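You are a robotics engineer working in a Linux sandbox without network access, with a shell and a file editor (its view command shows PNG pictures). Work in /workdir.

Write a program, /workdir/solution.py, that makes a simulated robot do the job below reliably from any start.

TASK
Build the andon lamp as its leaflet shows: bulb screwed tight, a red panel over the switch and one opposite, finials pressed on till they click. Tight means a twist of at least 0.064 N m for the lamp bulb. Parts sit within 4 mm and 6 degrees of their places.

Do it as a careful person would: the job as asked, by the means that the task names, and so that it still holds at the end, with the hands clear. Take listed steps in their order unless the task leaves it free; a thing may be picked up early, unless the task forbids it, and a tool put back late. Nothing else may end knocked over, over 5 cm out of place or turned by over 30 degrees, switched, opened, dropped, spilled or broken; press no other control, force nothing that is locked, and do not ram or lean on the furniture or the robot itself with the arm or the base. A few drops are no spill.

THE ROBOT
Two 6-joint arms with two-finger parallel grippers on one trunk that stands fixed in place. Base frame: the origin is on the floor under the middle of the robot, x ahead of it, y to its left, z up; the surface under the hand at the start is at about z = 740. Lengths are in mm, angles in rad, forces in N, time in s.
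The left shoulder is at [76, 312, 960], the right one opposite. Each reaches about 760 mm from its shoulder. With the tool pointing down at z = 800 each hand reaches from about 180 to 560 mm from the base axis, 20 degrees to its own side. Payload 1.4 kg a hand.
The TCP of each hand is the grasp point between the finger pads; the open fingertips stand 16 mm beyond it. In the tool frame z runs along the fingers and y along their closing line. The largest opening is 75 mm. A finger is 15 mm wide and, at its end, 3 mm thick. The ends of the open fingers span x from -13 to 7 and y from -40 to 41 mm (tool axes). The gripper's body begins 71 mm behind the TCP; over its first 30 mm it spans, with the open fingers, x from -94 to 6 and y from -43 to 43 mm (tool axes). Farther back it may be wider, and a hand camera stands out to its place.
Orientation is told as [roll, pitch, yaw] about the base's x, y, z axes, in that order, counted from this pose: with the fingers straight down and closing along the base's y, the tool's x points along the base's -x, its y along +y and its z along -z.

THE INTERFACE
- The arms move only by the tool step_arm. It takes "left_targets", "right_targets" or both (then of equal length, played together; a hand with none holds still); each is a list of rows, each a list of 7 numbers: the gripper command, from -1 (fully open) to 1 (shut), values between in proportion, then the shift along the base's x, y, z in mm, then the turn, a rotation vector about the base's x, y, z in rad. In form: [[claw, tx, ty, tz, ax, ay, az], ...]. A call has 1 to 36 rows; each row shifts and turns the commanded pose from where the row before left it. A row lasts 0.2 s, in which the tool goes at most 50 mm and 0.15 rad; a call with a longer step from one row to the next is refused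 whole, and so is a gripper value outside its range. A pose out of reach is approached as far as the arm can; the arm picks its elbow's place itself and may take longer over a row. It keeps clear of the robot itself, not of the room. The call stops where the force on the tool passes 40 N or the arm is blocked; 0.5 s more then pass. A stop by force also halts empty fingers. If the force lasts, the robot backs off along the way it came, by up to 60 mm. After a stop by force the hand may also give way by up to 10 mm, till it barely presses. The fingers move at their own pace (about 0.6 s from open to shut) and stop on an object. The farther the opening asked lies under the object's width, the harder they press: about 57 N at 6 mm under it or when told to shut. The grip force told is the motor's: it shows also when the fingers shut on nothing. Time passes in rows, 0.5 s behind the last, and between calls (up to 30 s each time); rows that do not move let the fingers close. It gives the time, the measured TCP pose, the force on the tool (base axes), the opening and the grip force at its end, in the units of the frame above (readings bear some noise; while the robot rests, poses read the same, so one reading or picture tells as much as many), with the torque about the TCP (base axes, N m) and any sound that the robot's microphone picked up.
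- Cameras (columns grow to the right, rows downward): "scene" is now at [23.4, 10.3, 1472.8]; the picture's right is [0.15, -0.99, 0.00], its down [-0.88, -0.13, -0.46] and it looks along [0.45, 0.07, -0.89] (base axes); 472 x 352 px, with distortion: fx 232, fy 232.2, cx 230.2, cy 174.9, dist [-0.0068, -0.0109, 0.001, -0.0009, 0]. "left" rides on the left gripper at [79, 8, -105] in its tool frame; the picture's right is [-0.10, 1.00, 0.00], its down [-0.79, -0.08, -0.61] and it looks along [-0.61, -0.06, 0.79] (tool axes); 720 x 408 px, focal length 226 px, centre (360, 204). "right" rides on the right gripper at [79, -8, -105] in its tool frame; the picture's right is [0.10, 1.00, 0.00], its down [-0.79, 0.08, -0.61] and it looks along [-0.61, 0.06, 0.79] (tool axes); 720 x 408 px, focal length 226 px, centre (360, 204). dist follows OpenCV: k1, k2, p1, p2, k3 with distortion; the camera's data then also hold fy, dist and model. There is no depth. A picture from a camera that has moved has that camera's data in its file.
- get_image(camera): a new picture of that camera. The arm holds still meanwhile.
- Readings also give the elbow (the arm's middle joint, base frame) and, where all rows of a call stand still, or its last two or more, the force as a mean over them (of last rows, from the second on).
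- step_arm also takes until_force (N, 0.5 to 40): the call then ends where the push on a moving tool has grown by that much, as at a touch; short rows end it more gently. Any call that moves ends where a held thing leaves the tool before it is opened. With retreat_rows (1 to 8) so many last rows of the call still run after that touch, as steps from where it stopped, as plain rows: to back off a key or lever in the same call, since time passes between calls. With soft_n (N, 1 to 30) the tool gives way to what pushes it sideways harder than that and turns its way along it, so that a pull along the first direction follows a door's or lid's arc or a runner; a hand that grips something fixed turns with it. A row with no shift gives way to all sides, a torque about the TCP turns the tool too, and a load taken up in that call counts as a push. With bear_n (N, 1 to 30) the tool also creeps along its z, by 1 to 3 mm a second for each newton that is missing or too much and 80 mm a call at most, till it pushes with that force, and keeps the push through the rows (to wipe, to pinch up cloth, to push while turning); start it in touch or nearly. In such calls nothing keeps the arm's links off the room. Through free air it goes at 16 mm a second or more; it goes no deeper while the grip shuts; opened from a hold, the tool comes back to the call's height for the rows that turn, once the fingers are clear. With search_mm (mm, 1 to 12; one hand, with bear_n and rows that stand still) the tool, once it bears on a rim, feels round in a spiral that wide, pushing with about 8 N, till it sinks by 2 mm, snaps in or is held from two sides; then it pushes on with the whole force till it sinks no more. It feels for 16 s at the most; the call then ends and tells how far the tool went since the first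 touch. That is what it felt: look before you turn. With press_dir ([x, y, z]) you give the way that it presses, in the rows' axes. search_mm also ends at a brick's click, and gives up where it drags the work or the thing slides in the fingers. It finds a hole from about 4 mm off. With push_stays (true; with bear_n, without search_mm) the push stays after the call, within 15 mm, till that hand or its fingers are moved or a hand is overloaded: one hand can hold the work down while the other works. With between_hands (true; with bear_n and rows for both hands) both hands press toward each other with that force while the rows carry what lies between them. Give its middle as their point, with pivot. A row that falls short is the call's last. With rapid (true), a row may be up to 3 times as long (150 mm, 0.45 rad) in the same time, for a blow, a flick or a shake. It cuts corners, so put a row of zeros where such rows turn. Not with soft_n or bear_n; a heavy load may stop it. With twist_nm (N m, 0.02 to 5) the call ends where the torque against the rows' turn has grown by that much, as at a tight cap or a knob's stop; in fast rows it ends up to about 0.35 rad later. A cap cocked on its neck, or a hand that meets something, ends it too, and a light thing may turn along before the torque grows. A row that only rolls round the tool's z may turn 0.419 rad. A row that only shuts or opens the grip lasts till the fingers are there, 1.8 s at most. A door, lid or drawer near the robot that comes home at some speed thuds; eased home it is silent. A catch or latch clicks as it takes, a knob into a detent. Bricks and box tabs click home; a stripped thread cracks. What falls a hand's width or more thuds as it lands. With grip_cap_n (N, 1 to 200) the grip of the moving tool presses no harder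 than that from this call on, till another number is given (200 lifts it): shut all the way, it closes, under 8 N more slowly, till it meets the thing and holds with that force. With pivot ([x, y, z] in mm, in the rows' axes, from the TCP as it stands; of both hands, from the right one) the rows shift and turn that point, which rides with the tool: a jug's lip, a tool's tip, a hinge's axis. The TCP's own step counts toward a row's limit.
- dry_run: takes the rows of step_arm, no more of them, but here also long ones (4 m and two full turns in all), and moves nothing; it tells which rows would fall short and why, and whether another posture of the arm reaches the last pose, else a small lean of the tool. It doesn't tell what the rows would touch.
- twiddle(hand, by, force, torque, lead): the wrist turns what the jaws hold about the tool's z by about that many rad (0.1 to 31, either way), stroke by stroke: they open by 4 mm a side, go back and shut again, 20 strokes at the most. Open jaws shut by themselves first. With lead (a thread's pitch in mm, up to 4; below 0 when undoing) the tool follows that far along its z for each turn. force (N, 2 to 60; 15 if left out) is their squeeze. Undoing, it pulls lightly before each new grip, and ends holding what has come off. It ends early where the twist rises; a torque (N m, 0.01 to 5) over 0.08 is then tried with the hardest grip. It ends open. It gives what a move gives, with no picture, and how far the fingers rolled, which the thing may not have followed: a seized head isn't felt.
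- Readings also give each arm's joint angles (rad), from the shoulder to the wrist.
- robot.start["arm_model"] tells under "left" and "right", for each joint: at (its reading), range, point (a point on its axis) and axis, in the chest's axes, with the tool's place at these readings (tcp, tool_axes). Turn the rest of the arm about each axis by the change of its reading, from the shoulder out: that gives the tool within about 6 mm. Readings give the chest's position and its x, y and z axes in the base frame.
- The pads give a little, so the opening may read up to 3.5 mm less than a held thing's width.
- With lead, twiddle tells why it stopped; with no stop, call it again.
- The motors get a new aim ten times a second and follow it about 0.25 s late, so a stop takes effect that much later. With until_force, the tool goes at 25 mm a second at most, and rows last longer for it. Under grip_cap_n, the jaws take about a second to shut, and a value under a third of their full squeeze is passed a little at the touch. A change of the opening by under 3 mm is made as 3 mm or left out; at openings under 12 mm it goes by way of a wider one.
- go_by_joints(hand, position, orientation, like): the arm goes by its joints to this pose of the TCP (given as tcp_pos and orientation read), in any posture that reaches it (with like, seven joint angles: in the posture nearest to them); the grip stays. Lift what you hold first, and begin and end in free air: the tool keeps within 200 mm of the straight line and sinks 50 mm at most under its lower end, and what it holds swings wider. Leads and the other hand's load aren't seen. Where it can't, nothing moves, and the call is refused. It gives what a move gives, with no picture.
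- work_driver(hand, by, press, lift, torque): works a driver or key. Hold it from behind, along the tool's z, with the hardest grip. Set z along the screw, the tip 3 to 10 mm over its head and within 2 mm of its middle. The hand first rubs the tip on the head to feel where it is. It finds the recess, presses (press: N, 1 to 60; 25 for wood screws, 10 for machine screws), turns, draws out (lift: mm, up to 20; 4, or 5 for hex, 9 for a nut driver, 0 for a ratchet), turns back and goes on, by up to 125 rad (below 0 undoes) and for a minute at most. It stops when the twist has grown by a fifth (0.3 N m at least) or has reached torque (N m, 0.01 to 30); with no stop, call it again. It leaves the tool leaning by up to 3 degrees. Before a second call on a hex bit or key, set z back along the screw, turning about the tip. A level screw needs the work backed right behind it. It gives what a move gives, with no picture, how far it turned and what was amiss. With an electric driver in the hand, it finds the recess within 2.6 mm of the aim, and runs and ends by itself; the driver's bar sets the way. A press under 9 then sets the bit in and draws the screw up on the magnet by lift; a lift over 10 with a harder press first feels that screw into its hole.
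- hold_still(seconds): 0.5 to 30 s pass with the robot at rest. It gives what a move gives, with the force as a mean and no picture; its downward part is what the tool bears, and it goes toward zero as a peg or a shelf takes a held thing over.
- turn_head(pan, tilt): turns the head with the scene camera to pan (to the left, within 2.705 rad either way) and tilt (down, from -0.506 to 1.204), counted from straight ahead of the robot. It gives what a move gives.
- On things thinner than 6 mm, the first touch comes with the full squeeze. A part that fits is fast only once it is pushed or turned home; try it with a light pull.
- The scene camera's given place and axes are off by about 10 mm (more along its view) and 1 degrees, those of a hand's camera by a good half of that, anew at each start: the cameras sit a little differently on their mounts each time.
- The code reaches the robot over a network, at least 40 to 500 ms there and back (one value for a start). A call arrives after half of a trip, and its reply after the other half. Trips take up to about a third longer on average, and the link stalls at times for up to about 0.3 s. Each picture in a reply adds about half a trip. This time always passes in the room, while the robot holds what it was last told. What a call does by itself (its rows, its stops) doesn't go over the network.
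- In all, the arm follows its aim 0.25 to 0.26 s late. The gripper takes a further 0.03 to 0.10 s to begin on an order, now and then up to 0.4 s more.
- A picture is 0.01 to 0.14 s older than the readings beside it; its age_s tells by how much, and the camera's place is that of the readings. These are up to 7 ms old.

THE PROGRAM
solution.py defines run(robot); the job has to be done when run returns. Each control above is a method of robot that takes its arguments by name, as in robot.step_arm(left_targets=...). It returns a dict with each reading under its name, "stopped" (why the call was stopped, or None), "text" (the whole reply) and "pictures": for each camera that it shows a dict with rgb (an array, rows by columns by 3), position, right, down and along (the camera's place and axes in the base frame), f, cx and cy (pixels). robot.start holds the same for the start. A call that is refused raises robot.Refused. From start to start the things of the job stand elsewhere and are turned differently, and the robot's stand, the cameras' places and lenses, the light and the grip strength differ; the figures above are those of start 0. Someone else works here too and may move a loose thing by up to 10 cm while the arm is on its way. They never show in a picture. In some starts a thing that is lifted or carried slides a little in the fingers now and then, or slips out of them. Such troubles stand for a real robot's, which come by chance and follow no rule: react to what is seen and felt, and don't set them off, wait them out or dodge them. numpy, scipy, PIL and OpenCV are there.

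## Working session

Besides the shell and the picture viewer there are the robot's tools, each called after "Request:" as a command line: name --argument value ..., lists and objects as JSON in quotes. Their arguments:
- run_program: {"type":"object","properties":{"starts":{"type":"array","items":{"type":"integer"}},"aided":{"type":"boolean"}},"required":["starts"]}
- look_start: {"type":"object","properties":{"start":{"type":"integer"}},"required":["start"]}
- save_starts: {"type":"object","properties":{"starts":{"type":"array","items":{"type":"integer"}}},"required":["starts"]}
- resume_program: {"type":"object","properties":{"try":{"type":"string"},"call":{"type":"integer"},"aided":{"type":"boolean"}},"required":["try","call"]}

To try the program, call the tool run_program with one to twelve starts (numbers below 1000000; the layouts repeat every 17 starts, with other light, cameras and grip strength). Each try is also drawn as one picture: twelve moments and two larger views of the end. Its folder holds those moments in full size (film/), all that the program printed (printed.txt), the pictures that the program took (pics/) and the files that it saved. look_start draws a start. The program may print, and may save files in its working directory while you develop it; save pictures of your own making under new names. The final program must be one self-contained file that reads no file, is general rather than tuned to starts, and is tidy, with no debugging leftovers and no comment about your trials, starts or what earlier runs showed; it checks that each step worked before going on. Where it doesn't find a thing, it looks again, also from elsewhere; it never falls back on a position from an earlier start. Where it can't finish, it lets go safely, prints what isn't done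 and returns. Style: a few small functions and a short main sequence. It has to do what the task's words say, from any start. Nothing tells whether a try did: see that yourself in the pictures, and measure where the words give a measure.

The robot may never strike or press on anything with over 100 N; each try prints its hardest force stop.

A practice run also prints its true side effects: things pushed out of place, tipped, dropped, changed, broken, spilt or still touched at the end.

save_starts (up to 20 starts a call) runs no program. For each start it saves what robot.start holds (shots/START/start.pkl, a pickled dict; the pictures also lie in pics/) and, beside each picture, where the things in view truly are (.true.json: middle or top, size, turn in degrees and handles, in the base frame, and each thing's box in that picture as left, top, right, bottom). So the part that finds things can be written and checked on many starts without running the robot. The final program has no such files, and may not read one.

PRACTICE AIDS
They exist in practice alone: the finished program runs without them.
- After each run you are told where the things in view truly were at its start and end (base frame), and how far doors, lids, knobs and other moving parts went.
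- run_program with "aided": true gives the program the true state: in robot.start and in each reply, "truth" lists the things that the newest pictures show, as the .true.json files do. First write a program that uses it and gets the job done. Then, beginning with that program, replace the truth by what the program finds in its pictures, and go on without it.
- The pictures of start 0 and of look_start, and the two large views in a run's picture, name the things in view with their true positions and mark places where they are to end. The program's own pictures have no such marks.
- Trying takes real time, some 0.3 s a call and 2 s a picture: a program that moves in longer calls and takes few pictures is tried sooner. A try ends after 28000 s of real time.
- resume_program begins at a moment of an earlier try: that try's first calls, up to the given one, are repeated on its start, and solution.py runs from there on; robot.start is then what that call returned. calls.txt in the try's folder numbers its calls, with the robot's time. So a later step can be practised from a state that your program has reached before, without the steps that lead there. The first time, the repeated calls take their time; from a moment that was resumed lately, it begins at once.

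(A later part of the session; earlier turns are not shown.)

```bash
cd /workdir; cat src/j_plan.py src/p_job.py src/z_main.py src/l_survey.py
```

```text
# ---------------------------------------------------------------- choosing grasps

def round_pinches(height, width):
    return [((0, 0, height), np.cos(a) * X + np.sin(a) * Y, width, 0) for a in np.arange(12) * np.pi / 12]


PANEL_PINCHES = [((x, 0, z), Y, 4, abs(x) / 30 + (53 - z) / 30) for x in (-32, -16, 0, 16, 32) for z in (53, 38)]
# For each kind of part: its pinches (middle, closing line, width, price), how far past the middle
# the fingertips may reach, and how many turns about its z axis leave it the same.
HOLDS = {
    "battery": ([((0, 0, 5), Y, 30, 0), ((0, 0, 5), X, 46, 2), ((0, 0, 0), Z, 17, 3), ((0, 0, 0), Y, 30, 1)], (3.5,), 2),
    "holder": (round_pinches(6, 26.5), (8,), 4),
    "bulb": (round_pinches(10.5, 32), (8, 12), 24),
    "post": ([((0, 0, z), axis, 18.5, 0.3 + z / 100) for z in (-30, -5, 20, 40) for axis in (X, Y)], (12, 4), 4),
    "red panel": (PANEL_PINCHES, (8,), 2),
    "cream panel": (PANEL_PINCHES, (8,), 2),
    "plain rail": ([((x, 0, 0.5), Y, 18.2, abs(x) / 30) for x in (-35, -18, 0, 18, 35)]
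                   + [((x, 0, 0), Z, 11, 0.5) for x in (-30, 0, 30, -68, 68)], (3.5, 2), 2),
    "lipped rail": ([((x, 0, 5), Y, 18.2, abs(x) / 30) for x in (-35, -18, 0, 18, 35)]
                    + [((x, 0, 0), Z, 22, 0.5) for x in (-25, 0, 25)]
                    + [((x, 0, 5.5), Z, 11, 1.0) for x in (-68, 68)], (4, 7), 2),
    "finial": (round_pinches(-2, 15.6) + [((0, 0, 0), Z, 18.7, 2)], (2, 4), 24),
    "base": ([((x, 47.2 * s, 30), Y, 48, 0) for x in (-4, -2, 0, 2, 4) for s in (1, -1)], (8,), 1),
}
# The ways of lying, as in LOOKS, in which a part may be put down, and how far it may lean when it is let go.
PUT_DOWN = {"battery": [(0, 0), (0, 0.7)], "holder": [(0, 0), (1, 0)], "bulb": [(0, 0)], "post": [(0, 0)],
            "finial": [(0, 0), (1, 0)], "plain rail": [(0, 0), (0, 0.75)], "lipped rail": [(0, 0), (0, 0.4)]}
COMPACT = ("battery", "holder", "bulb", "finial")
# A grasp: the tool's pose in the part's frame, the width held, a price, the length of the approach, the middle
# between the pads, and the width once a part that was taken askew has turned flat between them.
GRASP = np.dtype([("tool", float, (4, 4)), ("width", float), ("price", float), ("approach", float),
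                  ("middle", float, 3), ("narrow", float)])
SPARE, HOVER = 13.0, 12.0
LEEWAY = np.array([0, 0, 0, 0.25, 0, 0])
LAMP_ZONE, PART_ZONE = Shape(box("room", 600, 230, 50)), Shape(box("room", 130, 130, 50))


def swept(x, z):
    """Whether points in the tool's frame lie where the fingers close."""
    return (x < 8) & (x > -9 - 0.9 * (16 - z)) & (z < 17.5)


@functools.cache
def grasps(kind):
    """All ways to hold a kind of part squarely."""
    pinches, overlaps, _ = HOLDS[kind]
    rows = []
    for (middle, axis, width, price), sign, overlap in itertools.product(pinches, (1, -1), overlaps):
        for angle in np.radians(np.arange(0, 360, 5)):
            z = pose(turn=angle * axis)[:3, :3] @ (Y if axis[2] else -Z)
            T = frame(np.cross(sign * axis, z), sign * axis, z, middle - (16 - overlap) * z)
            x, y, z = apply(inv(T), skin(SHAPES[kind], 3)).T
            bumps = swept(x, z) & (abs(y) > width / 2 + 1.5) & (abs(y) < width / 2 + 30)
            bumps |= (z < -58) & (x > -98) & (x < 12) | (z < -88) & (x < 108) & (x > 0)
            if not bumps.any():
                approach = np.clip(42 - z[(x < 8) & (x > -30)].min(), 40, 100)
                rows.append((T, width, price + 0.05 * (max(overlaps) - overlap), approach, middle, width))
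    return np.array(rows, GRASP)


def grasps_askew(part):
    """Grasps that close level, turned aside from the square ones; they serve to carry a part to a better place."""
    holds, up, found = grasps(part.kind), part.pose[2, :3], []
    holds = holds[(abs(holds["tool"][:, :3, 1] @ up) < 0.3) & (holds["tool"][:, :3, 2] @ up < 0)]
    closing = holds["tool"][:, :3, 1]
    levelling = Rotation.from_rotvec(np.cross(up, closing) * (closing @ up)[:, None])
    for angle in (-0.7, -0.45, -0.22, 0, 0.22, 0.45, 0.7):
        turned, turn = holds.copy(), (Rotation.from_rotvec(angle * up) * levelling).as_matrix()
        turned["tool"][:, :3, 3] -= holds["middle"]
        turned["tool"][:, :3] = turn @ turned["tool"][:, :3]
        turned["tool"][:, :3, 3] += holds["middle"]
        x, y, z = apply_each(inv(turned["tool"])[:, None], skin(part.shape, 4)).T
        turned["width"] = np.maximum(2 * (abs(y) * swept(x, z)).max(0), holds["width"] + 0.1)
        turned["price"] += 2 + 5 * abs(angle)
        found.append(turned[turned["width"] < OPEN - SPARE])
    return np.concatenate(found)


def alike(kind, T):
    """All poses in which a part looks as it does at T."""
    return T @ spin(2, np.arange(HOLDS[kind][2]) * 2 * np.pi / HOLDS[kind][2])


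def height_of_hand(arm, tools, widths):
    """How far the hand stays above the board or the table."""
    corners = [(finger.points[:12], s / 2) for finger, s in zip(arm.fingers, (1, -1))]
    corners += [(shape.points[::step] - 3 * Z, 0) for shape, step in ((arm.palm, 1), (HEEL, 1), (MOTOR, 2), (BRACKET, 1))]
    points = np.concatenate([p + np.multiply.outer(widths * s, Y)[:, None] for p, s in corners], axis=1)
    points = points @ tools[:, :3, :3].transpose(0, 2, 1) + tools[:, None, :3, 3]
    height = points[..., 2] - ground(points)
    return np.minimum(height[:, :24].min(1), height[:, 24:].min(1) - 6)


def stance_costs(arm, obstacles, poses, holds, rise, prices=0, exact=True):
    """Costs[pose, grasp] of holding a part at these poses with these grasps: infinite where the arm cannot
    reach or has no room to come and go, along its fingers when empty and straight up with the part.
    Unless it has to be exact, the hand may lean a little to spare the wrist."""
    limit, leeway = 200 if exact else 400, np.multiply.outer([[not exact], [1], [1], [not exact], [not exact]], LEEWAY)
    tool = (poses[:, None] @ holds["tool"]).reshape(-1, 4, 4)
    prices = np.broadcast_to(prices + holds["price"], (len(poses), len(holds))).ravel()
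    cost, holds = np.full(len(tool), np.inf), np.tile(holds, len(poses))
    rows = np.flatnonzero((tool[:, 2, 2] < 0.05) & np.isfinite(prices))
    rows = rows[arm.rough_reach(tool[rows]) > -0.3]
    rows = rows[np.argsort(prices[rows] + tool[rows, 2, 2] + RANDOM.uniform(0, 3, len(rows)))[:12 * limit]]
    above = height_of_hand(arm, tool[rows], holds["width"][rows] + SPARE)
    rows, above = rows[above > 0.5], above[above > 0.5]
    if len(rows):
        tool, back = tool[rows], -holds["approach"][rows]
        q, reach = arm.angles(np.stack([tool, tool @ slid(back / 2, Z), tool @ slid(back, Z),
                                        raised(tool, rise / 2), raised(tool, rise)]))
        keep = np.flatnonzero((reach > -1).all(0) & (reach_left(q - leeway).min(0) > 0.03) & (np.ptp(q, axis=0).max(1) < 0.9))
        tilt, reach = np.arccos(-tool[:, 2, 2].clip(-1, 1)), reach.min(0)
        rough = prices[rows] + 12 * (0.2 - reach).clip(0) + 80 * (-0.1 - reach).clip(0) + 1.2 * tilt ** 2
        rough += 0.6 / above.clip(0.3, 6) + sum(3 * (norm((q[0] - bad) * LEVER, axis=1) < 50) for bad in arm.balked)
        keep = keep[np.argsort(rough[keep] + RANDOM.uniform(0, 2, len(keep)))]
        for batch in np.array_split(keep, len(keep) // limit + 1):
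            if len(batch) and np.isfinite(cost).sum() < limit / 3:
                width = np.tile(holds["width"][rows[batch]] + SPARE, 5)
                room = arm_clearance(arm, q[:, batch].reshape(-1, 6), obstacles, width).reshape(5, -1).min(0)
                cost[rows[batch]] = np.where(room > 1, rough[batch] + 6 / room.clip(0.5, 12), np.inf)
    return cost.reshape(len(poses), -1)


class Move:
    """Take a part with this arm and grasp, and bring it to this pose: its seat, or a rest on the board."""

    def __init__(self, cost=np.inf, part=None, arm=None, hold=None, goal=None):
        self.cost, self.part, self.arm, self.hold, self.goal = cost, part, arm, hold, goal
        self.rest = self.ends = None


def cheapest(moves):
    return min(moves, key=lambda move: move.cost, default=Move())


def first_holds(bench, part, at=None, obstacles=None, askew=False):
    """For each arm that can take a part, or that holds it: the grasps, priced for taking it."""
    for arm in bench.arms:
        if arm.held is part and at is None:
            return [(arm, np.array([(inv(part.pose), arm.width, 0, arm.approach, 0 * X, arm.width)], GRASP))]
    found, obstacles = [], obstacles or bench.obstacles([part])
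    for arm in bench.arms:
        holds, poses = grasps_askew(part) if askew else grasps(part.kind).copy(), (part.pose if at is None else at)[None]
        holds["price"] = stance_costs(arm, obstacles, poses, holds, part.lift, exact=False)[0]
        found += [(arm, holds[np.isfinite(holds["price"])])]
    return [(arm, holds) for arm, holds in found if len(holds)]


def pick_price(bench, part, obstacles):
    """The price of the cheapest grasp that gets a part away from where it lies."""
    for askew in (False, True)[:1 + (part.kind in COMPACT)]:
        prices = [holds["price"].min() for _, holds in first_holds(bench, part, None, obstacles, askew)]
        if min(prices, default=np.inf) < 7:
            break
    return min(prices, default=np.inf)


def best_move(bench, part, options, goals, rise, prices=0):
    """The cheapest way to bring a part to one of the goals with one of the arms and grasps on offer."""
    moves = []
    for arm, holds in options:
        cost = stance_costs(arm, bench.obstacles([part]), goals, holds, rise, np.reshape(prices, (-1, 1)))
        goal, k = np.unravel_index(cost.argmin(), cost.shape)
        moves.append(Move(cost[goal, k], part, arm, holds[k], goals[goal]))
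    return cheapest(moves)


def free_spots(bench, part, rest, lean, count, shun):
    """Poses, drawn at random, in which a part could be put down on the board, clear of the lamp and the shunned."""
    lying = pose(turn=lean * X) @ LOOKS[part.kind][1][rest]
    lying = raised(lying, 4 * (lean > 0) - apply(lying, part.shape.points)[:, 2].min())
    poses = spin(2, RANDOM.uniform(0, 2 * np.pi, 600)) @ lying
    poses[:, :2, 3] = RANDOM.uniform([-170, -400], [90, 400], (600, 2))
    zones = [(LAMP_ZONE, bench.base.pose)] + [(PART_ZONE, pose(thing.pose[:3, 3])) for thing in shun]
    room = bench.obstacles([part], zones).clearance(part.shape, poses, 10, berth=20)
    on_board = ground(apply_each(poses[:, None], 1.1 * part.shape.points[::3])).min(1) == 0
    return poses[np.argsort(-room - 100 * on_board)[:min(count, (on_board & (room > 0)).sum())]]


def detour(bench, part, options, shun):
    """A move that puts a part down where the rest of its way to a seat is cheap."""
    moves, seat = [], bench.next_seat(part.kind)
    for _, (rest, lean) in itertools.product(range(10), PUT_DOWN.get(part.kind, ()) if options else ()):
        spots = free_spots(bench, part, rest, lean, 4, shun)
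        if len(spots):
            move = best_move(bench, part, options, np.concatenate([alike(part.kind, T) for T in spots]), LIFT, lean)
            if move.cost < np.inf:
                move.rest, move.ends = rest, level(part.kind, rest, move.goal)
                move.cost += min(seat.best_move(bench, part, first_holds(bench, part, move.ends)).cost, 40)
                moves.append(move)
            if sum(move.cost < 25 for move in moves) > 4 or len(moves) > 9:
                break
    return cheapest(moves)


def way_aside(bench, part, shun=()):
    """The cheapest detour, with a grasp askew if the square ones are dear."""
    move = detour(bench, part, first_holds(bench, part), shun)
    if move.cost > 13 and part.kind in COMPACT and not bench.held():
        return cheapest([move, detour(bench, part, first_holds(bench, part, askew=True), shun)])
    return move


def in_the_way(bench, part):
    """The things that are best moved before a part is taken."""
    near = [t for t in bench.things if t is not part and not t.seated and t.kind in PUT_DOWN]
    near = sorted(near, key=lambda thing: norm((thing.pose - part.pose)[:2, 3]))[:4]
    best = np.inf, ()
    for others in (c for count in range(5) for c in itertools.combinations(near, count)):
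        if 8 * len(others) + 2 < best[0]:
            price = 8 * len(others) + pick_price(bench, part, bench.obstacles([part, *others]))
            best = min(best, (price, others), key=lambda pair: pair[0])
    return best[1]


# ---------------------------------------------------------------- the steps of the job

FINISHED_LAMP = Shape(box("dark", 150, 150, (0, 200)))
EASY_REACH, MOST_DRAWN, HARD_TO_TAKE = 450, 40, 10


def carry(bench, move, seat=None):
    """Carries a move out."""
    if move.cost == np.inf:
        raise Setback("no hand finds a way to do it")
    print("  move", move.part.kind, move.arm.name, round(move.cost, 1), move.part.pose[:3, 3], "to", move.goal[:3, 3], move.rest, np.degrees(np.arccos(-np.array([(T @ move.hold["tool"])[2, 2] for T in (move.part.pose, move.goal)]).clip(-1, 1))).round(), move.hold["width"].round())  #dbg
    if not move.arm.held:
        take(bench, move)
    if move.rest is None:
        put_in(bench, seat, move)
    else:
        put_down(bench, move)


def parts_for(bench, kind):
    """The parts of a kind that are still to go in; if none is known, the whole bench is searched."""
    def known():
        return [thing for thing in bench.things if thing.kind == kind and not thing.seated]

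    if not known():
        look_round(bench, [kind], 0 * X, 700, (5, 3, 3, 3))
    if not known():
        raise Setback(f"no {kind} is in sight")
    return known()


def way_to_free(bench, part, move):
    """The move, or if that is dear, one that clears the way to the part."""
    others = in_the_way(bench, part) if move.cost > 20 and not bench.held() else ()
    return cheapest(way_aside(bench, other, [part]) for other in others) if others else move


def next_move(bench, seat):
    """The best move towards filling a seat: into the seat, to a handier place, or out of the way."""
    held = bench.held()
    if held and held.kind != seat.kind:
        return way_aside(bench, held)
    parts = [held] if held else parts_for(bench, seat.kind)
    move = cheapest(seat.best_move(bench, part, first_holds(bench, part)) for part in parts)
    move.cost += 3 * held.balks if held else 0
    if move.cost > 9:
        move = cheapest([move] + [way_aside(bench, part) for part in parts])
    part = move.part or parts[RANDOM.integers(len(parts))]
    move = way_to_free(bench, part, move)
    part.doubted = move.cost == np.inf and not held
    return move


def fill(bench, seat):
    """One step towards a seat with its part in it and made fast; tells whether it is so."""
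    catch_up(bench)
    if not seat.part:
        carry(bench, next_move(bench, seat), seat)
    elif not seat.fast:
        (screw_bulb if seat.kind == "bulb" else press_finial)(bench, seat)
    return seat.part and seat.fast


def shut_in(bench, part, home):
    """Whether the lamp, as it will be when a part's turn comes, keeps the hands from that part."""
    if norm((part.pose - home)[:2, 3]) > 260 or part.balks > 4:
        return False
    order = [seat.kind for seat in bench.seats]
    gone = [t for t in bench.things if t.kind in order[:order.index(part.kind)]] + [part, bench.base]
    lamp = SHAPES["base"] if order.index(part.kind) < 3 else FINISHED_LAMP
    price = pick_price(bench, part, bench.obstacles(gone, [(lamp, home)]))
    bare = bench.obstacles(thing for thing in bench.things if thing.kind in HOLDS)
    return price > HARD_TO_TAKE and price >= pick_price(bench, part, bare) + 2


def make_room(bench):
    """One step towards a base within easy reach, with no part left where the lamp would shut it in."""
    catch_up(bench)
    if bench.held():
        return carry(bench, way_aside(bench, bench.held()))
    drawn = np.clip(inv(bench.arms[0].stand)[0, 3] - EASY_REACH, 0, MOST_DRAWN)
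    goal = home = pose(-drawn * (drawn > 15) * X)
    trapped = [part for part in bench.loose() if shut_in(bench, part, home)]
    for part in trapped:
        bare = bench.obstacles([part, bench.base], [(SHAPES["base"], home)])
        if part.pose[0, 3] > 60 and abs(part.pose[1, 3]) < 130 and pick_price(bench, part, bare) > HARD_TO_TAKE / 2:
            goal = pose(-60 * X) @ home
    if norm((goal - bench.base.pose)[:2, 3]) > 8:
        track = Obstacles([(SHAPES["base"], goal), (SHAPES["base"], bench.base.pose)])
        for part in bench.loose():
            if track.clearance(part.shape, part.pose[None], 5)[0] < 12:
                return carry(bench, way_aside(bench, part))
        return slide_base(bench, goal)
    if trapped:
        part = trapped[0]
        move = way_to_free(bench, part, way_aside(bench, part))
        part.doubted, part.balks = move.cost == np.inf, part.balks + 1
        return carry(bench, move)
    return True


def stand_clear(bench):
    """Puts back what a hand still holds, and parks the arms."""
    for arm in sorted(bench.arms, key=lambda arm: arm.held is None):
        if arm.held:
            put_down(bench, arm.way_back)
        bench.travel(arm, PARKED, shake=False)
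    return True


def persist(bench, name, tries, step, *details):
    """Repeats a step, through all setbacks, till it tells that it is done; tells whether it came to that."""
    trouble = "it takes too many moves"
    for _ in range(tries):
        try:
            if step(bench, *details):
                return True
        except (Setback, bench.robot.Refused) as setback:
            print("  setback:", setback)  #dbg
            trouble = setback
        for arm in (arm for arm in bench.arms if arm.lost_hold()):
            bench.lose(arm.held, (arm.tool @ arm.held.pose)[:3, 3])
            arm.held = None
    print(f"Could not {name}: {trouble}.")
    return False


def run(robot):
    bench = Bench(robot)
    bench = resume(bench)  #dbg
    verbs = {"bulb": "screw in", "finial": "press on"}
    job = [(f"{verbs.get(seat.kind, 'put in')} a {seat.kind}", 20, fill, seat) for seat in bench.seats]
    steps = [("calibrate the cameras", 2, calibrate), ("find the board", 2, find_board)]
    steps += [("get a hand's bearings", 6, get_bearings, arm) for arm in bench.arms]
    steps += [("find the parts", 4, survey), ("make room", 20, make_room), *job]
    steps = steps[len(steps) - getattr(bench, "left", len(steps)):]  #dbg
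    while steps and persist(bench, *steps[0]):
        steps.pop(0)
        checkpoint(bench, steps)  #dbg
    if steps:
        print("Not done:", ", ".join(name for name, *_ in steps[-len(job):]))
    persist(bench, "draw the hands clear", 6, stand_clear)
    report(bench)  #dbg


# ---------------------------------------------------------------- searching the bench

KIT = {"battery": 1, "holder": 1, "bulb": 1, "plain rail": 2, "lipped rail": 2, "finial": 4,
       "post": 4, "red panel": 2, "cream panel": 2}


def missing(bench, kind):
    return KIT[kind] - sum(thing.kind == kind for thing in bench.things)


def glance(bench, points, wish, distance, arms=None, liking=lambda eye: 1):
    """A picture from where a hand shows most of the points wished for, in a list that is empty if there is none."""
    arm, q = best_viewpoint(bench, arms or bench.arms, points, wish, distance, liking)
    if not arm:
        return []
    bench.travel(arm, q, shake=False)
    view = bench.look(arm)
    return [study(bench, view)] if view.placed else []


def close_view(bench, part, earlier):
    """A glance at a part from near by, and from another side than the earlier ones."""
    def liking(eye):
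        sides = [norm(np.cross(unit(eye - middle), unit(view.pose[:3, 3] - middle))) for view in earlier]
        return min(sides + [0.75]) / norm(eye - middle)

    middle, points = part.pose[:3, 3], apply(part.pose, skin(part.shape, 6))
    points = points[RANDOM.choice(len(points), 40)]
    return glance(bench, points, np.ones(40), (150, 300), liking=liking)


def examine(bench, part):
    """Measures a part by close pictures from new sides till two fits agree; forgets it if it is not there."""
    views, part.doubted = [], False
    for least in (POSSIBLE, 0.2, 0.24, 0.24):
        views += close_view(bench, part, views) or close_view(bench, part, views)
        if views:
            bench.things.remove(part)
            if part.rest is None:
                found = fitted(part.kind, part.pose, LYING_ASLANT / 2, views[-3:], bench.bodies())
            else:
                found = detect(bench, part.kind, views, floor_grid(bench, 4, part.pose[:3, 3], 35), part)
            print("  examined", part.kind, part.pose[:3, 3].round(), [(round(v.quality, 2), round(norm((v.pose - part.pose)[:3, 3]))) for v in views], found and (found.pose[:3, 3].round(), found.rest, getattr(found, "flat", 0), round(np.degrees(np.arccos(found.pose[2, 2].clip(-1, 1)))), round(found.share, 2), round(found.merit, 2), true(part.kind, found.pose[:3, 3])))  #dbg
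            keep(bench, part, views, found)  #dbg
            if not found or found.merit < least:
                return False
            change = gap(nearest_alike(part.kind, part.pose, found.pose), found.pose)
            part.pose, part.rest = found.pose, found.rest
            bench.things.append(part)
            if len(views) > 1 and found.merit > LIKELY and norm(change[:3]) < 3 and norm(change[3:]) < 0.25:
                break
    return True


def note_parts(bench, kind, views, places):
    """Adds the missing parts of a kind that the pictures show; gives the places that are still open."""
    doubts = 0
    while missing(bench, kind) and views and doubts < 2:
        part = detect(bench, kind, views, places)
        if not part or part.merit < POSSIBLE:
            break
        print("  found", kind, part.pose[:3, 3].round(), part.rest, round(part.merit, 2), true(kind, part.pose[:3, 3]))  #dbg
        bench.things.append(part)
        if not examine(bench, part):
            doubts, places = doubts + 1, places[norm(places - part.pose[:3, 3], axis=1) > 30]
    return places


def look_round(bench, kinds, centre, radius, batches, views=()):
    """Takes batches of pictures round a point from ever new places, till no part of these kinds is missing."""
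    points, views = floor_grid(bench, 20, centre, radius), list(views)
    points = points[bench.obstacles().gaps(points) > 5]
    wish, places = np.ones(len(points)), dict.fromkeys(kinds, floor_grid(bench, 4, centre, radius))
    for shots in batches if len(points) else ():
        if any(missing(bench, kind) for kind in kinds):
            for view in (view for _ in range(shots) for view in glance(bench, points, wish, (185, 380))):
                wish *= 1 - 0.97 * insight(view, view.pose, points, view.sees(bench.bodies()) + view.others)
                views.append(view)
            places = {kind: note_parts(bench, kind, views[-9:], places[kind]) for kind in kinds}
    return views


def catch_up(bench):
    """Examines the parts that are in doubt, and looks for those that went astray round where they were."""
    if bench.held():
        return
    for part in [thing for thing in bench.things if thing.doubted]:
        if not examine(bench, part):
            bench.lose(part, part.pose[:3, 3])
    while bench.astray:
        kind, place = bench.astray.pop()
        look_round(bench, [kind], place, 150, (2, 2, 2))


def calibrate(bench):
    """Parks the arms, and finds where their cameras sit."""
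    start = bench.robot.start
    for arm in bench.arms:
        arm.claw, arm.lens = 0.6, View(start["pictures"][arm.name])
        arm.move([PARKED])
        calibrate_mount(arm, [arm.lens, arm.picture()], [start[arm.name + "_grip_width"], arm.width])
    return True


def find_board(bench):
    """Finds the board and the leaflet with the head camera."""
    for pan, tilt in ((None, None), (0.1, 1.0), (-0.2, 0.9), (0.4, 0.9)):
        if pan is not None:
            bench.robot.turn_head(pan=pan, tilt=tilt)
        view = bench.head_view()
        if bench.find_board(view):
            bench.find_leaflet(view)
            bench.overview = study(bench, view)
            return True
    raise Setback("the board with the lamp base is not in sight")


def get_bearings(bench, arm):
    """Shows the board to a hand's camera from high up, for a first measure of the arm's errors."""
    corners = np.c_[70 * np.array(CORNERS), np.full(4, BASE_TOP + 1)]
    if not glance(bench, corners, np.ones(4), (330, 420), [arm]):
        raise Setback(f"the {arm.name} hand's camera does not find the board")
    return True


def redness(bench, panel, views):
    """How red the pictures show the faces of a panel."""
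    points = apply(panel.pose, np.array(list(itertools.product(range(-35, 36, 7), (-2.1, 2.1), range(-48, 49, 8)))))
    red, total = 0, 1e-6
    for view in views:
        shown = insight(view, view.pose, points, view.sees(bench.bodies()) + view.others)
        red, total = red + shown @ probe(view, points[None])[0][0, :, 0], total + shown.sum()
    return red / total


def survey(bench):
    """Looks for all loose parts, and tells the red panels from the cream ones."""
    views = look_round(bench, KIT, 0 * X, 700, (6, 3, 3), [bench.overview])
    panels = sorted((t for t in bench.things if "panel" in t.kind), key=lambda panel: -redness(bench, panel, views))
    print("  panels", [(p.kind[0], round(redness(bench, p, views), 2)) for p in panels])  #dbg
    for panel, kind in zip(panels, 2 * ["red panel"] + 2 * ["cream panel"]):
        panel.kind, panel.shape = kind, SHAPES[kind]
    return True
```

```bash
cd /workdir; cat t73.py; grep -n "def fitted" -A32 src/i_detect.py; grep -n "LYING_ASLANT" src/*.py; cat src/h_find.py | head -30; cat ed.py; cat hooks.py
```

```text
from dbg import *
import sys
def load(f):
    b,name,v,taken,tr=rec.restore(f,globals(),None); v.rgb=cv2.imdecode(v.rgb,1); return b,b.arms[name=='right'],v,taken,tr
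def pivot_cover(tool,T,sig):
    c=apply(tool,8*Z); ax=tool[:3,1]; g=np.r_[np.cross(ax,T[:3,3]-c),ax]*sig
    turn=block_diag(tool[:3,:3],tool[:3,:3])
    return np.outer(g,g)+turn@np.diag(np.array([0.8,0.3,0.8,0.01,0.005,0.01])**2)@turn.T
if __name__=='__main__':
  for s in sys.argv[1:]:
    for f in sorted(glob.glob(f'held/{s}_*.pkl'),key=lambda f:int(f.split('_')[-1][:-4])):
        b,a,v,taken,tr=load(f); tool=a.tool; T=tool@taken; k=a.held.kind
        e=tr[0]-T[:3,3]; ex=e@T[:3,0]; ez=e[2]
        fits=[fitted(k,T,pivot_cover(tool,T,sg),[v],b.bodies()) for sg in (0.003,0.08,0.08)]
        print(f.split('_')[-1][:-4],'true ex %.1f ez %.1f tilt %d |'%(ex,ez,tr[2]),' | '.join('%.2f ex %5.1f ez %4.1f rot %4.0f'%(p.share,(p.pose-T)[:3,3]@T[:3,0],(p.pose-T)[2,3],1e3*gap(T,p.pose)[3:]@T[:3,1]) for p in fits))
165:def fitted(kind, T, spread, views, bodies):
166-    """A part fitted to pictures from a first guess, with the share of its outline that they confirm.
167-
168-    Each picture after the first may lie a little off, as the cameras' places are not known exactly.
169-    """
170-    def model(x):
171-        shifts = np.r_[0, 0, x[6:]].reshape(-1, 2)
172-        return [[(SHAPES[kind], pose([*shift, 0]) @ inv(view.pose) @ nudged(T, x[:6]))]
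173-                for view, shift in zip(views, shifts)]
174-
175-    cover = block_diag(np.diag(spread ** 2) if spread.ndim == 1 else spread, 0.4 * np.eye(2 * len(views) - 2))
176-    fit = Fit(views, model, [view.sees(bodies) + view.others for view in views], cover, 3.0)
177-    unsure = fit.unsure()
178-    blurs = [blur for blur in (6, 3.5, 2) if blur < 0.6 * unsure] + [1.2]
179-    part = Thing(kind, nudged(T, fit.search(blurs, 60 + 60 * len(blurs)).refine().x[:6]))
180-    part.share, part.length = (value[0] for value in fit.support())
181-    part.merit = 0.6 * part.share
182-    return part
183-
184-
185-def level(kind, rest, T):
186-    """The pose near T in which a part lies flat on the board or the table."""
187-    flat = resting(kind, rest)
188-    turn = T @ inv(flat)
189-    flat = pose([*T[:2, 3], 0], np.arctan2(turn[1, 0] - turn[0, 1], turn[0, 0] + turn[1, 1]) * Z) @ flat
190-    points = apply(flat, skin(SHAPES[kind], 6))
191-    return raised(flat, np.percentile(ground(points[points[:, 2] < 2.5]), 60))
192-
193-
194-def settled(kind, rest, T, views, bodies):
195-    """The better of two fits: lying flat on the board or the table, or lying aslant."""
196-    flat, aslant = (fitted(kind, *guess, views, bodies)
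197-                    for guess in ((level(kind, rest, T), LYING_FLAT), (T, LYING_ASLANT)))
src/i_detect.py:23:LYING_ASLANT = np.array([3, 3, 3, 0.12, 0.12, 0.12])
src/i_detect.py:197:                    for guess in ((level(kind, rest, T), LYING_FLAT), (T, LYING_ASLANT)))
src/l_survey.py:42:                found = fitted(part.kind, part.pose, LYING_ASLANT / 2, views[-3:], bench.bodies())


# ---------------------------------------------------------------- looking round

def ground(points):
    """Height of the board or the table under points."""
    x, y = points[..., 0], points[..., 1]
    return np.where((x > FELT[0][0] - 3) & (x < FELT[0][1] + 3) & (abs(y) < FELT[1][1] + 3), 0.0, TABLE_TOP)


def floor_grid(bench, step, centre, radius):
    """Points just over the places round a centre where a part may lie."""
    points = np.mgrid[-270:235:step, -540:600:step, 0:1].reshape(3, -1).T.astype(float)
    points = points[norm(points[:, :2] - centre[:2], axis=1) < radius]
    points[:, 2] = ground(points) + 10
    for leaflet in (t for t in bench.things if t.kind == "leaflet"):
        x, y, _ = apply(inv(leaflet.pose), points).T
        points = points[(x < 0) | (abs(y) > 215)]
    return points


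def insight(view, camera, points, bodies):
    """How well a camera would show the points, from 0 where they are hidden to 1 where they are near."""
    seen = apply(inv(camera), points)
    uv = view.project(seen)
    shown = view.holds(uv, 10) & (seen[:, 2] > 30)
    shown[shown] = view.cast(bodies, uv[shown])[0] > seen[shown, 2] - 2
    return shown * (1 - np.exp(-(320 / np.maximum(seen[:, 2], 150)) ** 4))


def sub(f,a,b):
    f='/workdir/'+f; s=open(f).read(); assert a in s,(f,a); open(f,'w').write(s.replace(a,b))
def between(f,a,b,new):
    f='/workdir/'+f; s=open(f).read(); i=s.index(a); j=s.index(b,i) if b else len(s); open(f,'w').write(s[:i]+new+s[j:])
import sys,os,time; sys.path.insert(0,'/workdir')
import rec
np.set_printoptions(precision=1,suppress=True,linewidth=200)
def said(reply):
    return ' | '.join(l for l in reply['text'].split('\n') if not l.startswith(('time','left','right','chest','head pan','truth')))[:260]
def checkpoint(bench,steps):
    bench.left=len(steps)
    if not steps or len(steps)>21: return
    what=f"{steps[0][3].kind} {steps[0][3].local[:2, 3]}" if len(steps)<20 else steps[0][0]
    n=bench.robot.n; print(f'== {what} call {n} t={max(a.reply["time"] for a in bench.arms):.0f} cpu={time.process_time():.0f}',flush=True)
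    rec.dump((bench,bench.seats),f'state{n}.pkl',globals())
    if len(steps)<=STOP: raise SystemExit
STOP=-1
def keep(bench,part,views,found):
    import copy
    b=copy.copy(bench); b.overview=None; b.arms=[]; b.seats=[]; V=[copy.copy(v) for v in views]
    for v in V: v.tint=None; v.rgb=cv2.imencode('.png',v.rgb)[1]
    rec.dump((b,part,V,found,found and true(part.kind,found.pose[:3,3])),f'exam{bench.robot.n}.pkl',globals())
def report(bench):
    print('== end',f't={max(a.reply["time"] for a in bench.arms):.0f} cpu={time.process_time():.0f}',sum(bool(s.part) for s in bench.seats))
    builtins.print('filled',sum(bool(s.part and s.fast) for s in bench.seats),'of 19')
def resume(bench):
    import glob
    now=bench.robot.start['time']
    if now<1: return bench
    C=[]
    for f in glob.glob(f'/workdir/runs/*_start{START}/state*.pkl'):
        d,n=f[:-4].split('/state')
        if os.path.exists(d+'/calls.txt') and d!=os.getcwd():
            t=[float(l.split()[1]) for l in open(d+'/calls.txt') if l.split()[0]==n]
            if t: C.append((round(abs(t[0]-now),0),-int(d.split('/')[-1][:3]),f,int(n)))
    _,_,f,n=min(C); bench.robot.n=n; print('resumed',f,min(C)[0])
    b,old=rec.restore(f,globals(),bench.robot); b.seats=lamp_seats(b.base)
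    for k,v in bench.__dict__.items(): b.__dict__.setdefault(k,v)
    for a,new in zip(b.arms,bench.arms):
        for k,v in new.__dict__.items(): a.__dict__.setdefault(k,v)
    for t in b.things:
        for k,v in bench.base.__dict__.items(): t.__dict__.setdefault(k,v)
    for s,o in zip(b.seats,old): s.part,s.fast=o.part,getattr(o,"fast",s.fast)
    return b
import builtins,traceback
LOG=open('log.txt','w')
def print(*a,**k): builtins.print(*([f'[{REC[0].n}]'] if REC else []),*a,file=LOG,flush=True)
REC=[]
def mm(g): return g*[1,1,1,1e3,1e3,1e3]
START=int(os.getcwd().split('start')[-1]) if 'start' in os.getcwd() else 0
NAMES={'battery pack':'battery','bulb holder':'holder','lamp bulb':'bulb','brass finial':'finial','plain rail':'plain rail','lipped rail':'lipped rail','lamp post':'post','red lamp panel':'red panel','cream lamp panel':'cream panel'}
def true(kind,p):
    """true place less p, yaw, tilt"""
    r=REC[0]
    if not r.truth: return ''
    if not hasattr(true,'base'):
        import lay; d=os.getcwd(); os.chdir('/workdir'); true.base=lay.base(START%17); os.chdir(d)
    c=[(np.array(t['centre'])-true.base-p,t['yaw'],t['tilt']) for t in r.truth if NAMES.get(t['name'])==kind]
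    return min(c,key=lambda c:norm(c[0])) if c else ''
```

```bash
cd /workdir; cat x7.py; cat t26.py; cat t16.py | head -60
```

```text
def panel_steps(v, back, lead, lean, n):
    if v == 'B':
        return [(0, back + 9 * Z, lean, STILL), (6, back - Z, lean, STILL), (3, back - Z, lean, -0.5 * Z),
                (6, lead - Z, lean, lead - 0.5 * Z), (7, lead - 3 * Z, 0.2 * lean, lead - Z), (6, -3 * Z, STILL, 0.5 * lead - 2 * Z), (3, -3 * Z, STILL, -2 * Z)]
    if v == 'D':
        return [(0, back + 9 * Z, lean, STILL), (6, back - Z, lean, STILL), (3, back - Z + 3 * n, lean, -0.5 * Z), (5, back - Z - 3 * n, lean, -0.8 * Z),
                (3, -Z, lean, 0.3 * lead - 0.8 * Z), (4, lead - Z + 2.5 * n, 0.7 * lean, 0.7 * lead - Z), (5, lead - Z - 2.5 * n, 0.3 * lean, 0.7 * lead - 1.5 * Z),
                (5, 2 * n - Z, STILL, 0.3 * lead - 2 * Z), (5, -2 * Z, STILL, -2 * Z)]
    return [(0, 9 * Z, STILL, STILL), (6, -Z, STILL, STILL), (3, 3.5 * n - Z, STILL, -0.8 * Z), (5, -3.5 * n - Z, STILL, -Z), (3, -Z, STILL, 0.6 * lead - 1.2 * Z),
            (3, 3 * n - Z, STILL, -1.5 * Z), (3, -Z, STILL, -0.6 * lead - 1.5 * Z), (3, -3 * n - Z, STILL, -1.5 * Z), (3, -Z, STILL, 0.7 * lead - 2 * Z), (3, -Z, STILL, -0.5 * lead - 2 * Z), (4, -2 * Z, STILL, -2 * Z)]

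ERRORS = [(0,0,0),(2.5,1.5,0),(-2.5,-1.5,0),(2.5,-1.5,0),(-2.5,1.5,0),(0,1.5,-6),(4.5,0,0),(-4.5,0,0)]
PLAN = [('BDE'[(k + START) % 3], *e) for e in ERRORS for k in range(3)]

def trials(bench):
    seat = bench.next_seat('red panel')
    catch_up(bench)
    move = next_move(bench, seat); arm, part = move.arm, move.part
    print('  MOVE', arm.name, round(move.cost, 1), move.hold['middle'], move.goal[:3, 3], np.degrees(np.arccos(-(move.goal @ move.hold['tool'])[2, 2])).round())
    if not arm.held: take(bench, move)
    while PLAN:
        if len(PLAN) % 3 == 0 or 'target' not in locals(): target = line_up(bench, arm, seat, move.goal)
        else: bench.look(arm, [p.part for p in seat.posts]); target = nearest_alike(part.kind, seat.pose, move.goal)
        v, dx, dy, dz = PLAN.pop(0); near = 1
        T = arm.tool @ part.pose; e = true(part.kind, T[:3, 3]); pinch = apply(T, move.hold['middle'])
        if e != '' and abs(e[0][1]) > 2.2:
            fix = pose(pinch, X * e[0][1] / 53) @ pose(-pinch) @ T
            part.pose = arm.taken = inv(arm.tool) @ fix; print('  FIXED', e)
        mouth = raised(target, seat.entry); foot = foot_of(part, mouth); pinch = apply(mouth, move.hold['middle'])
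        far = np.sign(arm.tool[1, 2]) * bench.base.pose[:3, 1]
        lead = -near * far; lean = np.cross(Z, lead * 0.07) * (v != 'E'); back = -1.3 * lead * (v != 'E')
        real = mouth
        mouth = pose(pinch + dx * X + dz * Z, X * dy * np.sign(arm.tool[1, 2]) / 115) @ pose(-pinch) @ mouth; foot = foot_of(part, mouth)
        rim = pose(foot + back, lean) @ pose(-foot) @ mouth
        bench.lamp_cover = bench.lamp_cover + np.diag(NUDGED ** 2)
        try:
            arm.settle(raised(rim, 9) @ inv(part.pose), 1.5)
            n = mm(gap(raised(rim, 9), arm.tool @ part.pose))
            arm.feel(mouth @ inv(part.pose), foot, panel_steps(v, back, lead, lean, X))
            g = mm(gap(real, arm.tool @ part.pose)); f = foot_of(part, arm.tool @ part.pose) - foot_of(part, real)
            F = arm.force
            print('  TRIAL', v, near, dx, dy, dz, 'OK ' if f[2] < -6 else 'BAD', 'foot', f, 'rot', g[3:].round(), 'F', F, 'near', n[:3], 'err', e and e[0], 'J4 %.2f' % arm.q[3])
        except Setback as s:
            print('  TRIAL', v, near, dx, dy, dz, 'SETBACK', s)
            if arm.lost_hold(): raise
        if not back_out(arm, seat, target): print('  STUCK')
    return True

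def run(robot):
    bench = Bench(robot)
    steps = [("calibrate the cameras", 2, calibrate), ("find the board", 2, find_board)]
    steps += [("get a hand's bearings", 6, get_bearings, arm) for arm in bench.arms]
    steps += [("find the parts", 4, survey), ("make room", 20, make_room), ("post", 10, fill, bench.seats[3]), ("post", 10, fill, bench.seats[4]), ("trials", 4, trials)]
    for step in steps:
        print('==', step[0], max(a.reply["time"] for a in bench.arms), time.process_time())
        if not persist(bench, *step): break
    print('== end', max(a.reply["time"] for a in bench.arms), time.process_time())
"""planner-only run of the whole job, with the real flow"""
import builtins,t16
from t16 import *
G=fake.__globals__['Bench'].__init__.__globals__
def tl(T,h): return round(np.degrees(np.arccos(-(T@h['tool'])[2,2].clip(-1,1))))
def carry(b,m,seat=None):
    global o
    if m.cost==np.inf: o+=' --'; raise Setback('none')
    p=m.part; sk=m.hold['width']>m.hold['narrow']
    if m.cost>7 or m.rest is not None: o+=f" {p.kind[:3]}{'>%d'%m.rest if m.rest is not None else ':'}{m.arm.name[0]}{m.cost:.0f}({tl(p.pose,m.hold)},{tl(m.goal,m.hold)}{' sk'*int(sk)})"
    if m.rest is not None: p.pose=m.ends; p.rest=m.rest
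    else: p.pose=seat.pose; p.seated=True; p.rest=None; seat.part=p
def slide_base(b,goal):
    global o
    m=best_move(b,b.base,first_holds(b,b.base),goal[None],0); o+=f' base{goal[0,3]:.0f}:{m.cost:.0f}'; b.base.pose=goal
G.update(carry=carry,slide_base=slide_base,print=lambda *a:0)
for s in map(int,sys.argv[1:]):
    b=fake(s); b.robot.Refused=KeyError; o=''; t0=time.time()
    try: persist(make_room,b,tries=9)
    except DeadEnd: o+=' ROOM!'
    o+=' |'
    for seat in b.seats:
        if any(t.kind==seat.kind and not t.seated for t in b.things):
            try: persist(fill,b,seat,tries=4)
            except DeadEnd: o+=f' {seat.kind.upper()}!'; b.things.remove([t for t in b.things if t.kind==seat.kind and not t.seated][0])
    print(s,lay.base(s)[:2],'%.0fs'%(time.time()-t0),o,flush=True)
from dat import *
def fake(s):
    st=pickle.load(open(f'shots/{s}/start.pkl','rb')); b=Bench(types.SimpleNamespace(start=st)); v=View(st['pictures']['scene']); O=pose(-lay.base(s))
    for a in b.arms: a.stand=O; a.q=a.aim=PARKED
    if not b.find_board(v): v.pose=O@v.told
    for a in b.arms: a.stand=O; a.errors[9]=float(os.environ.get('J4',0))
    b.find_leaflet(v)
    for t in [t for t in lay.things(s) if 'finial' not in t['name']]+pickle.load(open('/workdir/finials.pkl','rb'))[s]:
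        k=NAMES[t['name']]
        if k=='post' or 'panel' in k: continue
        T=pose(np.array(t['centre'])-lay.base(s),np.radians(t['yaw'])*Z)
        if t['tilt']>60: T=T@pose(turn=np.radians(t['tilt'])*(X if 'rail' in k else Y))
        elif t['tilt']>25: T=T@pose(turn=-np.radians(t['tilt'])*X*np.sign(np.sin(np.radians(t['yaw'])))*-1)
        else: T=raised(T,max(0,-Obstacles([(SHAPES[k],np.eye(4)) for k in ("table","board")]).clearance(SHAPES[k],T[None],4)[0]))
        b.things.append(Thing(k,T)); b.things[-1].rest=0
    return b
if __name__=='__main__':
  for s in map(int,sys.argv[1:]):
    b=fake(s); o=''; t0=time.time()
    for seat in lamp_seats(b.base)[:-3]:
        parts=[t for t in b.things if t.kind==seat.kind and not t.seated]
        opts=[first_holds(b,p) for p in parts[:2]]
        pl,p=min([(seat.best_move(b,p,op),p) for p,op in zip(parts,opts)],key=lambda a:a[0].cost)
        if np.isfinite(pl.cost):
            g=pl.hold['tool']; tl=lambda T:round(np.degrees(np.arccos(-(T@g)[2,2].clip(-1,1))))
            if pl.cost>8 or len(sys.argv)<3: o+=f' {p.kind[:3]}:{pl.arm.name[0]}{pl.cost:.0f}({tl(p.pose)},{tl(pl.goal)})'
        else: o+=f" {p.kind[:3].upper()}:--{''.join(a.name[0] for op in opts for a,_ in op)}"
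        p.pose=seat.local; p.seated=True; seat.part=p
    print(s,lay.base(s)[:2],'%.0fs'%(time.time()-t0),o,flush=True)
```

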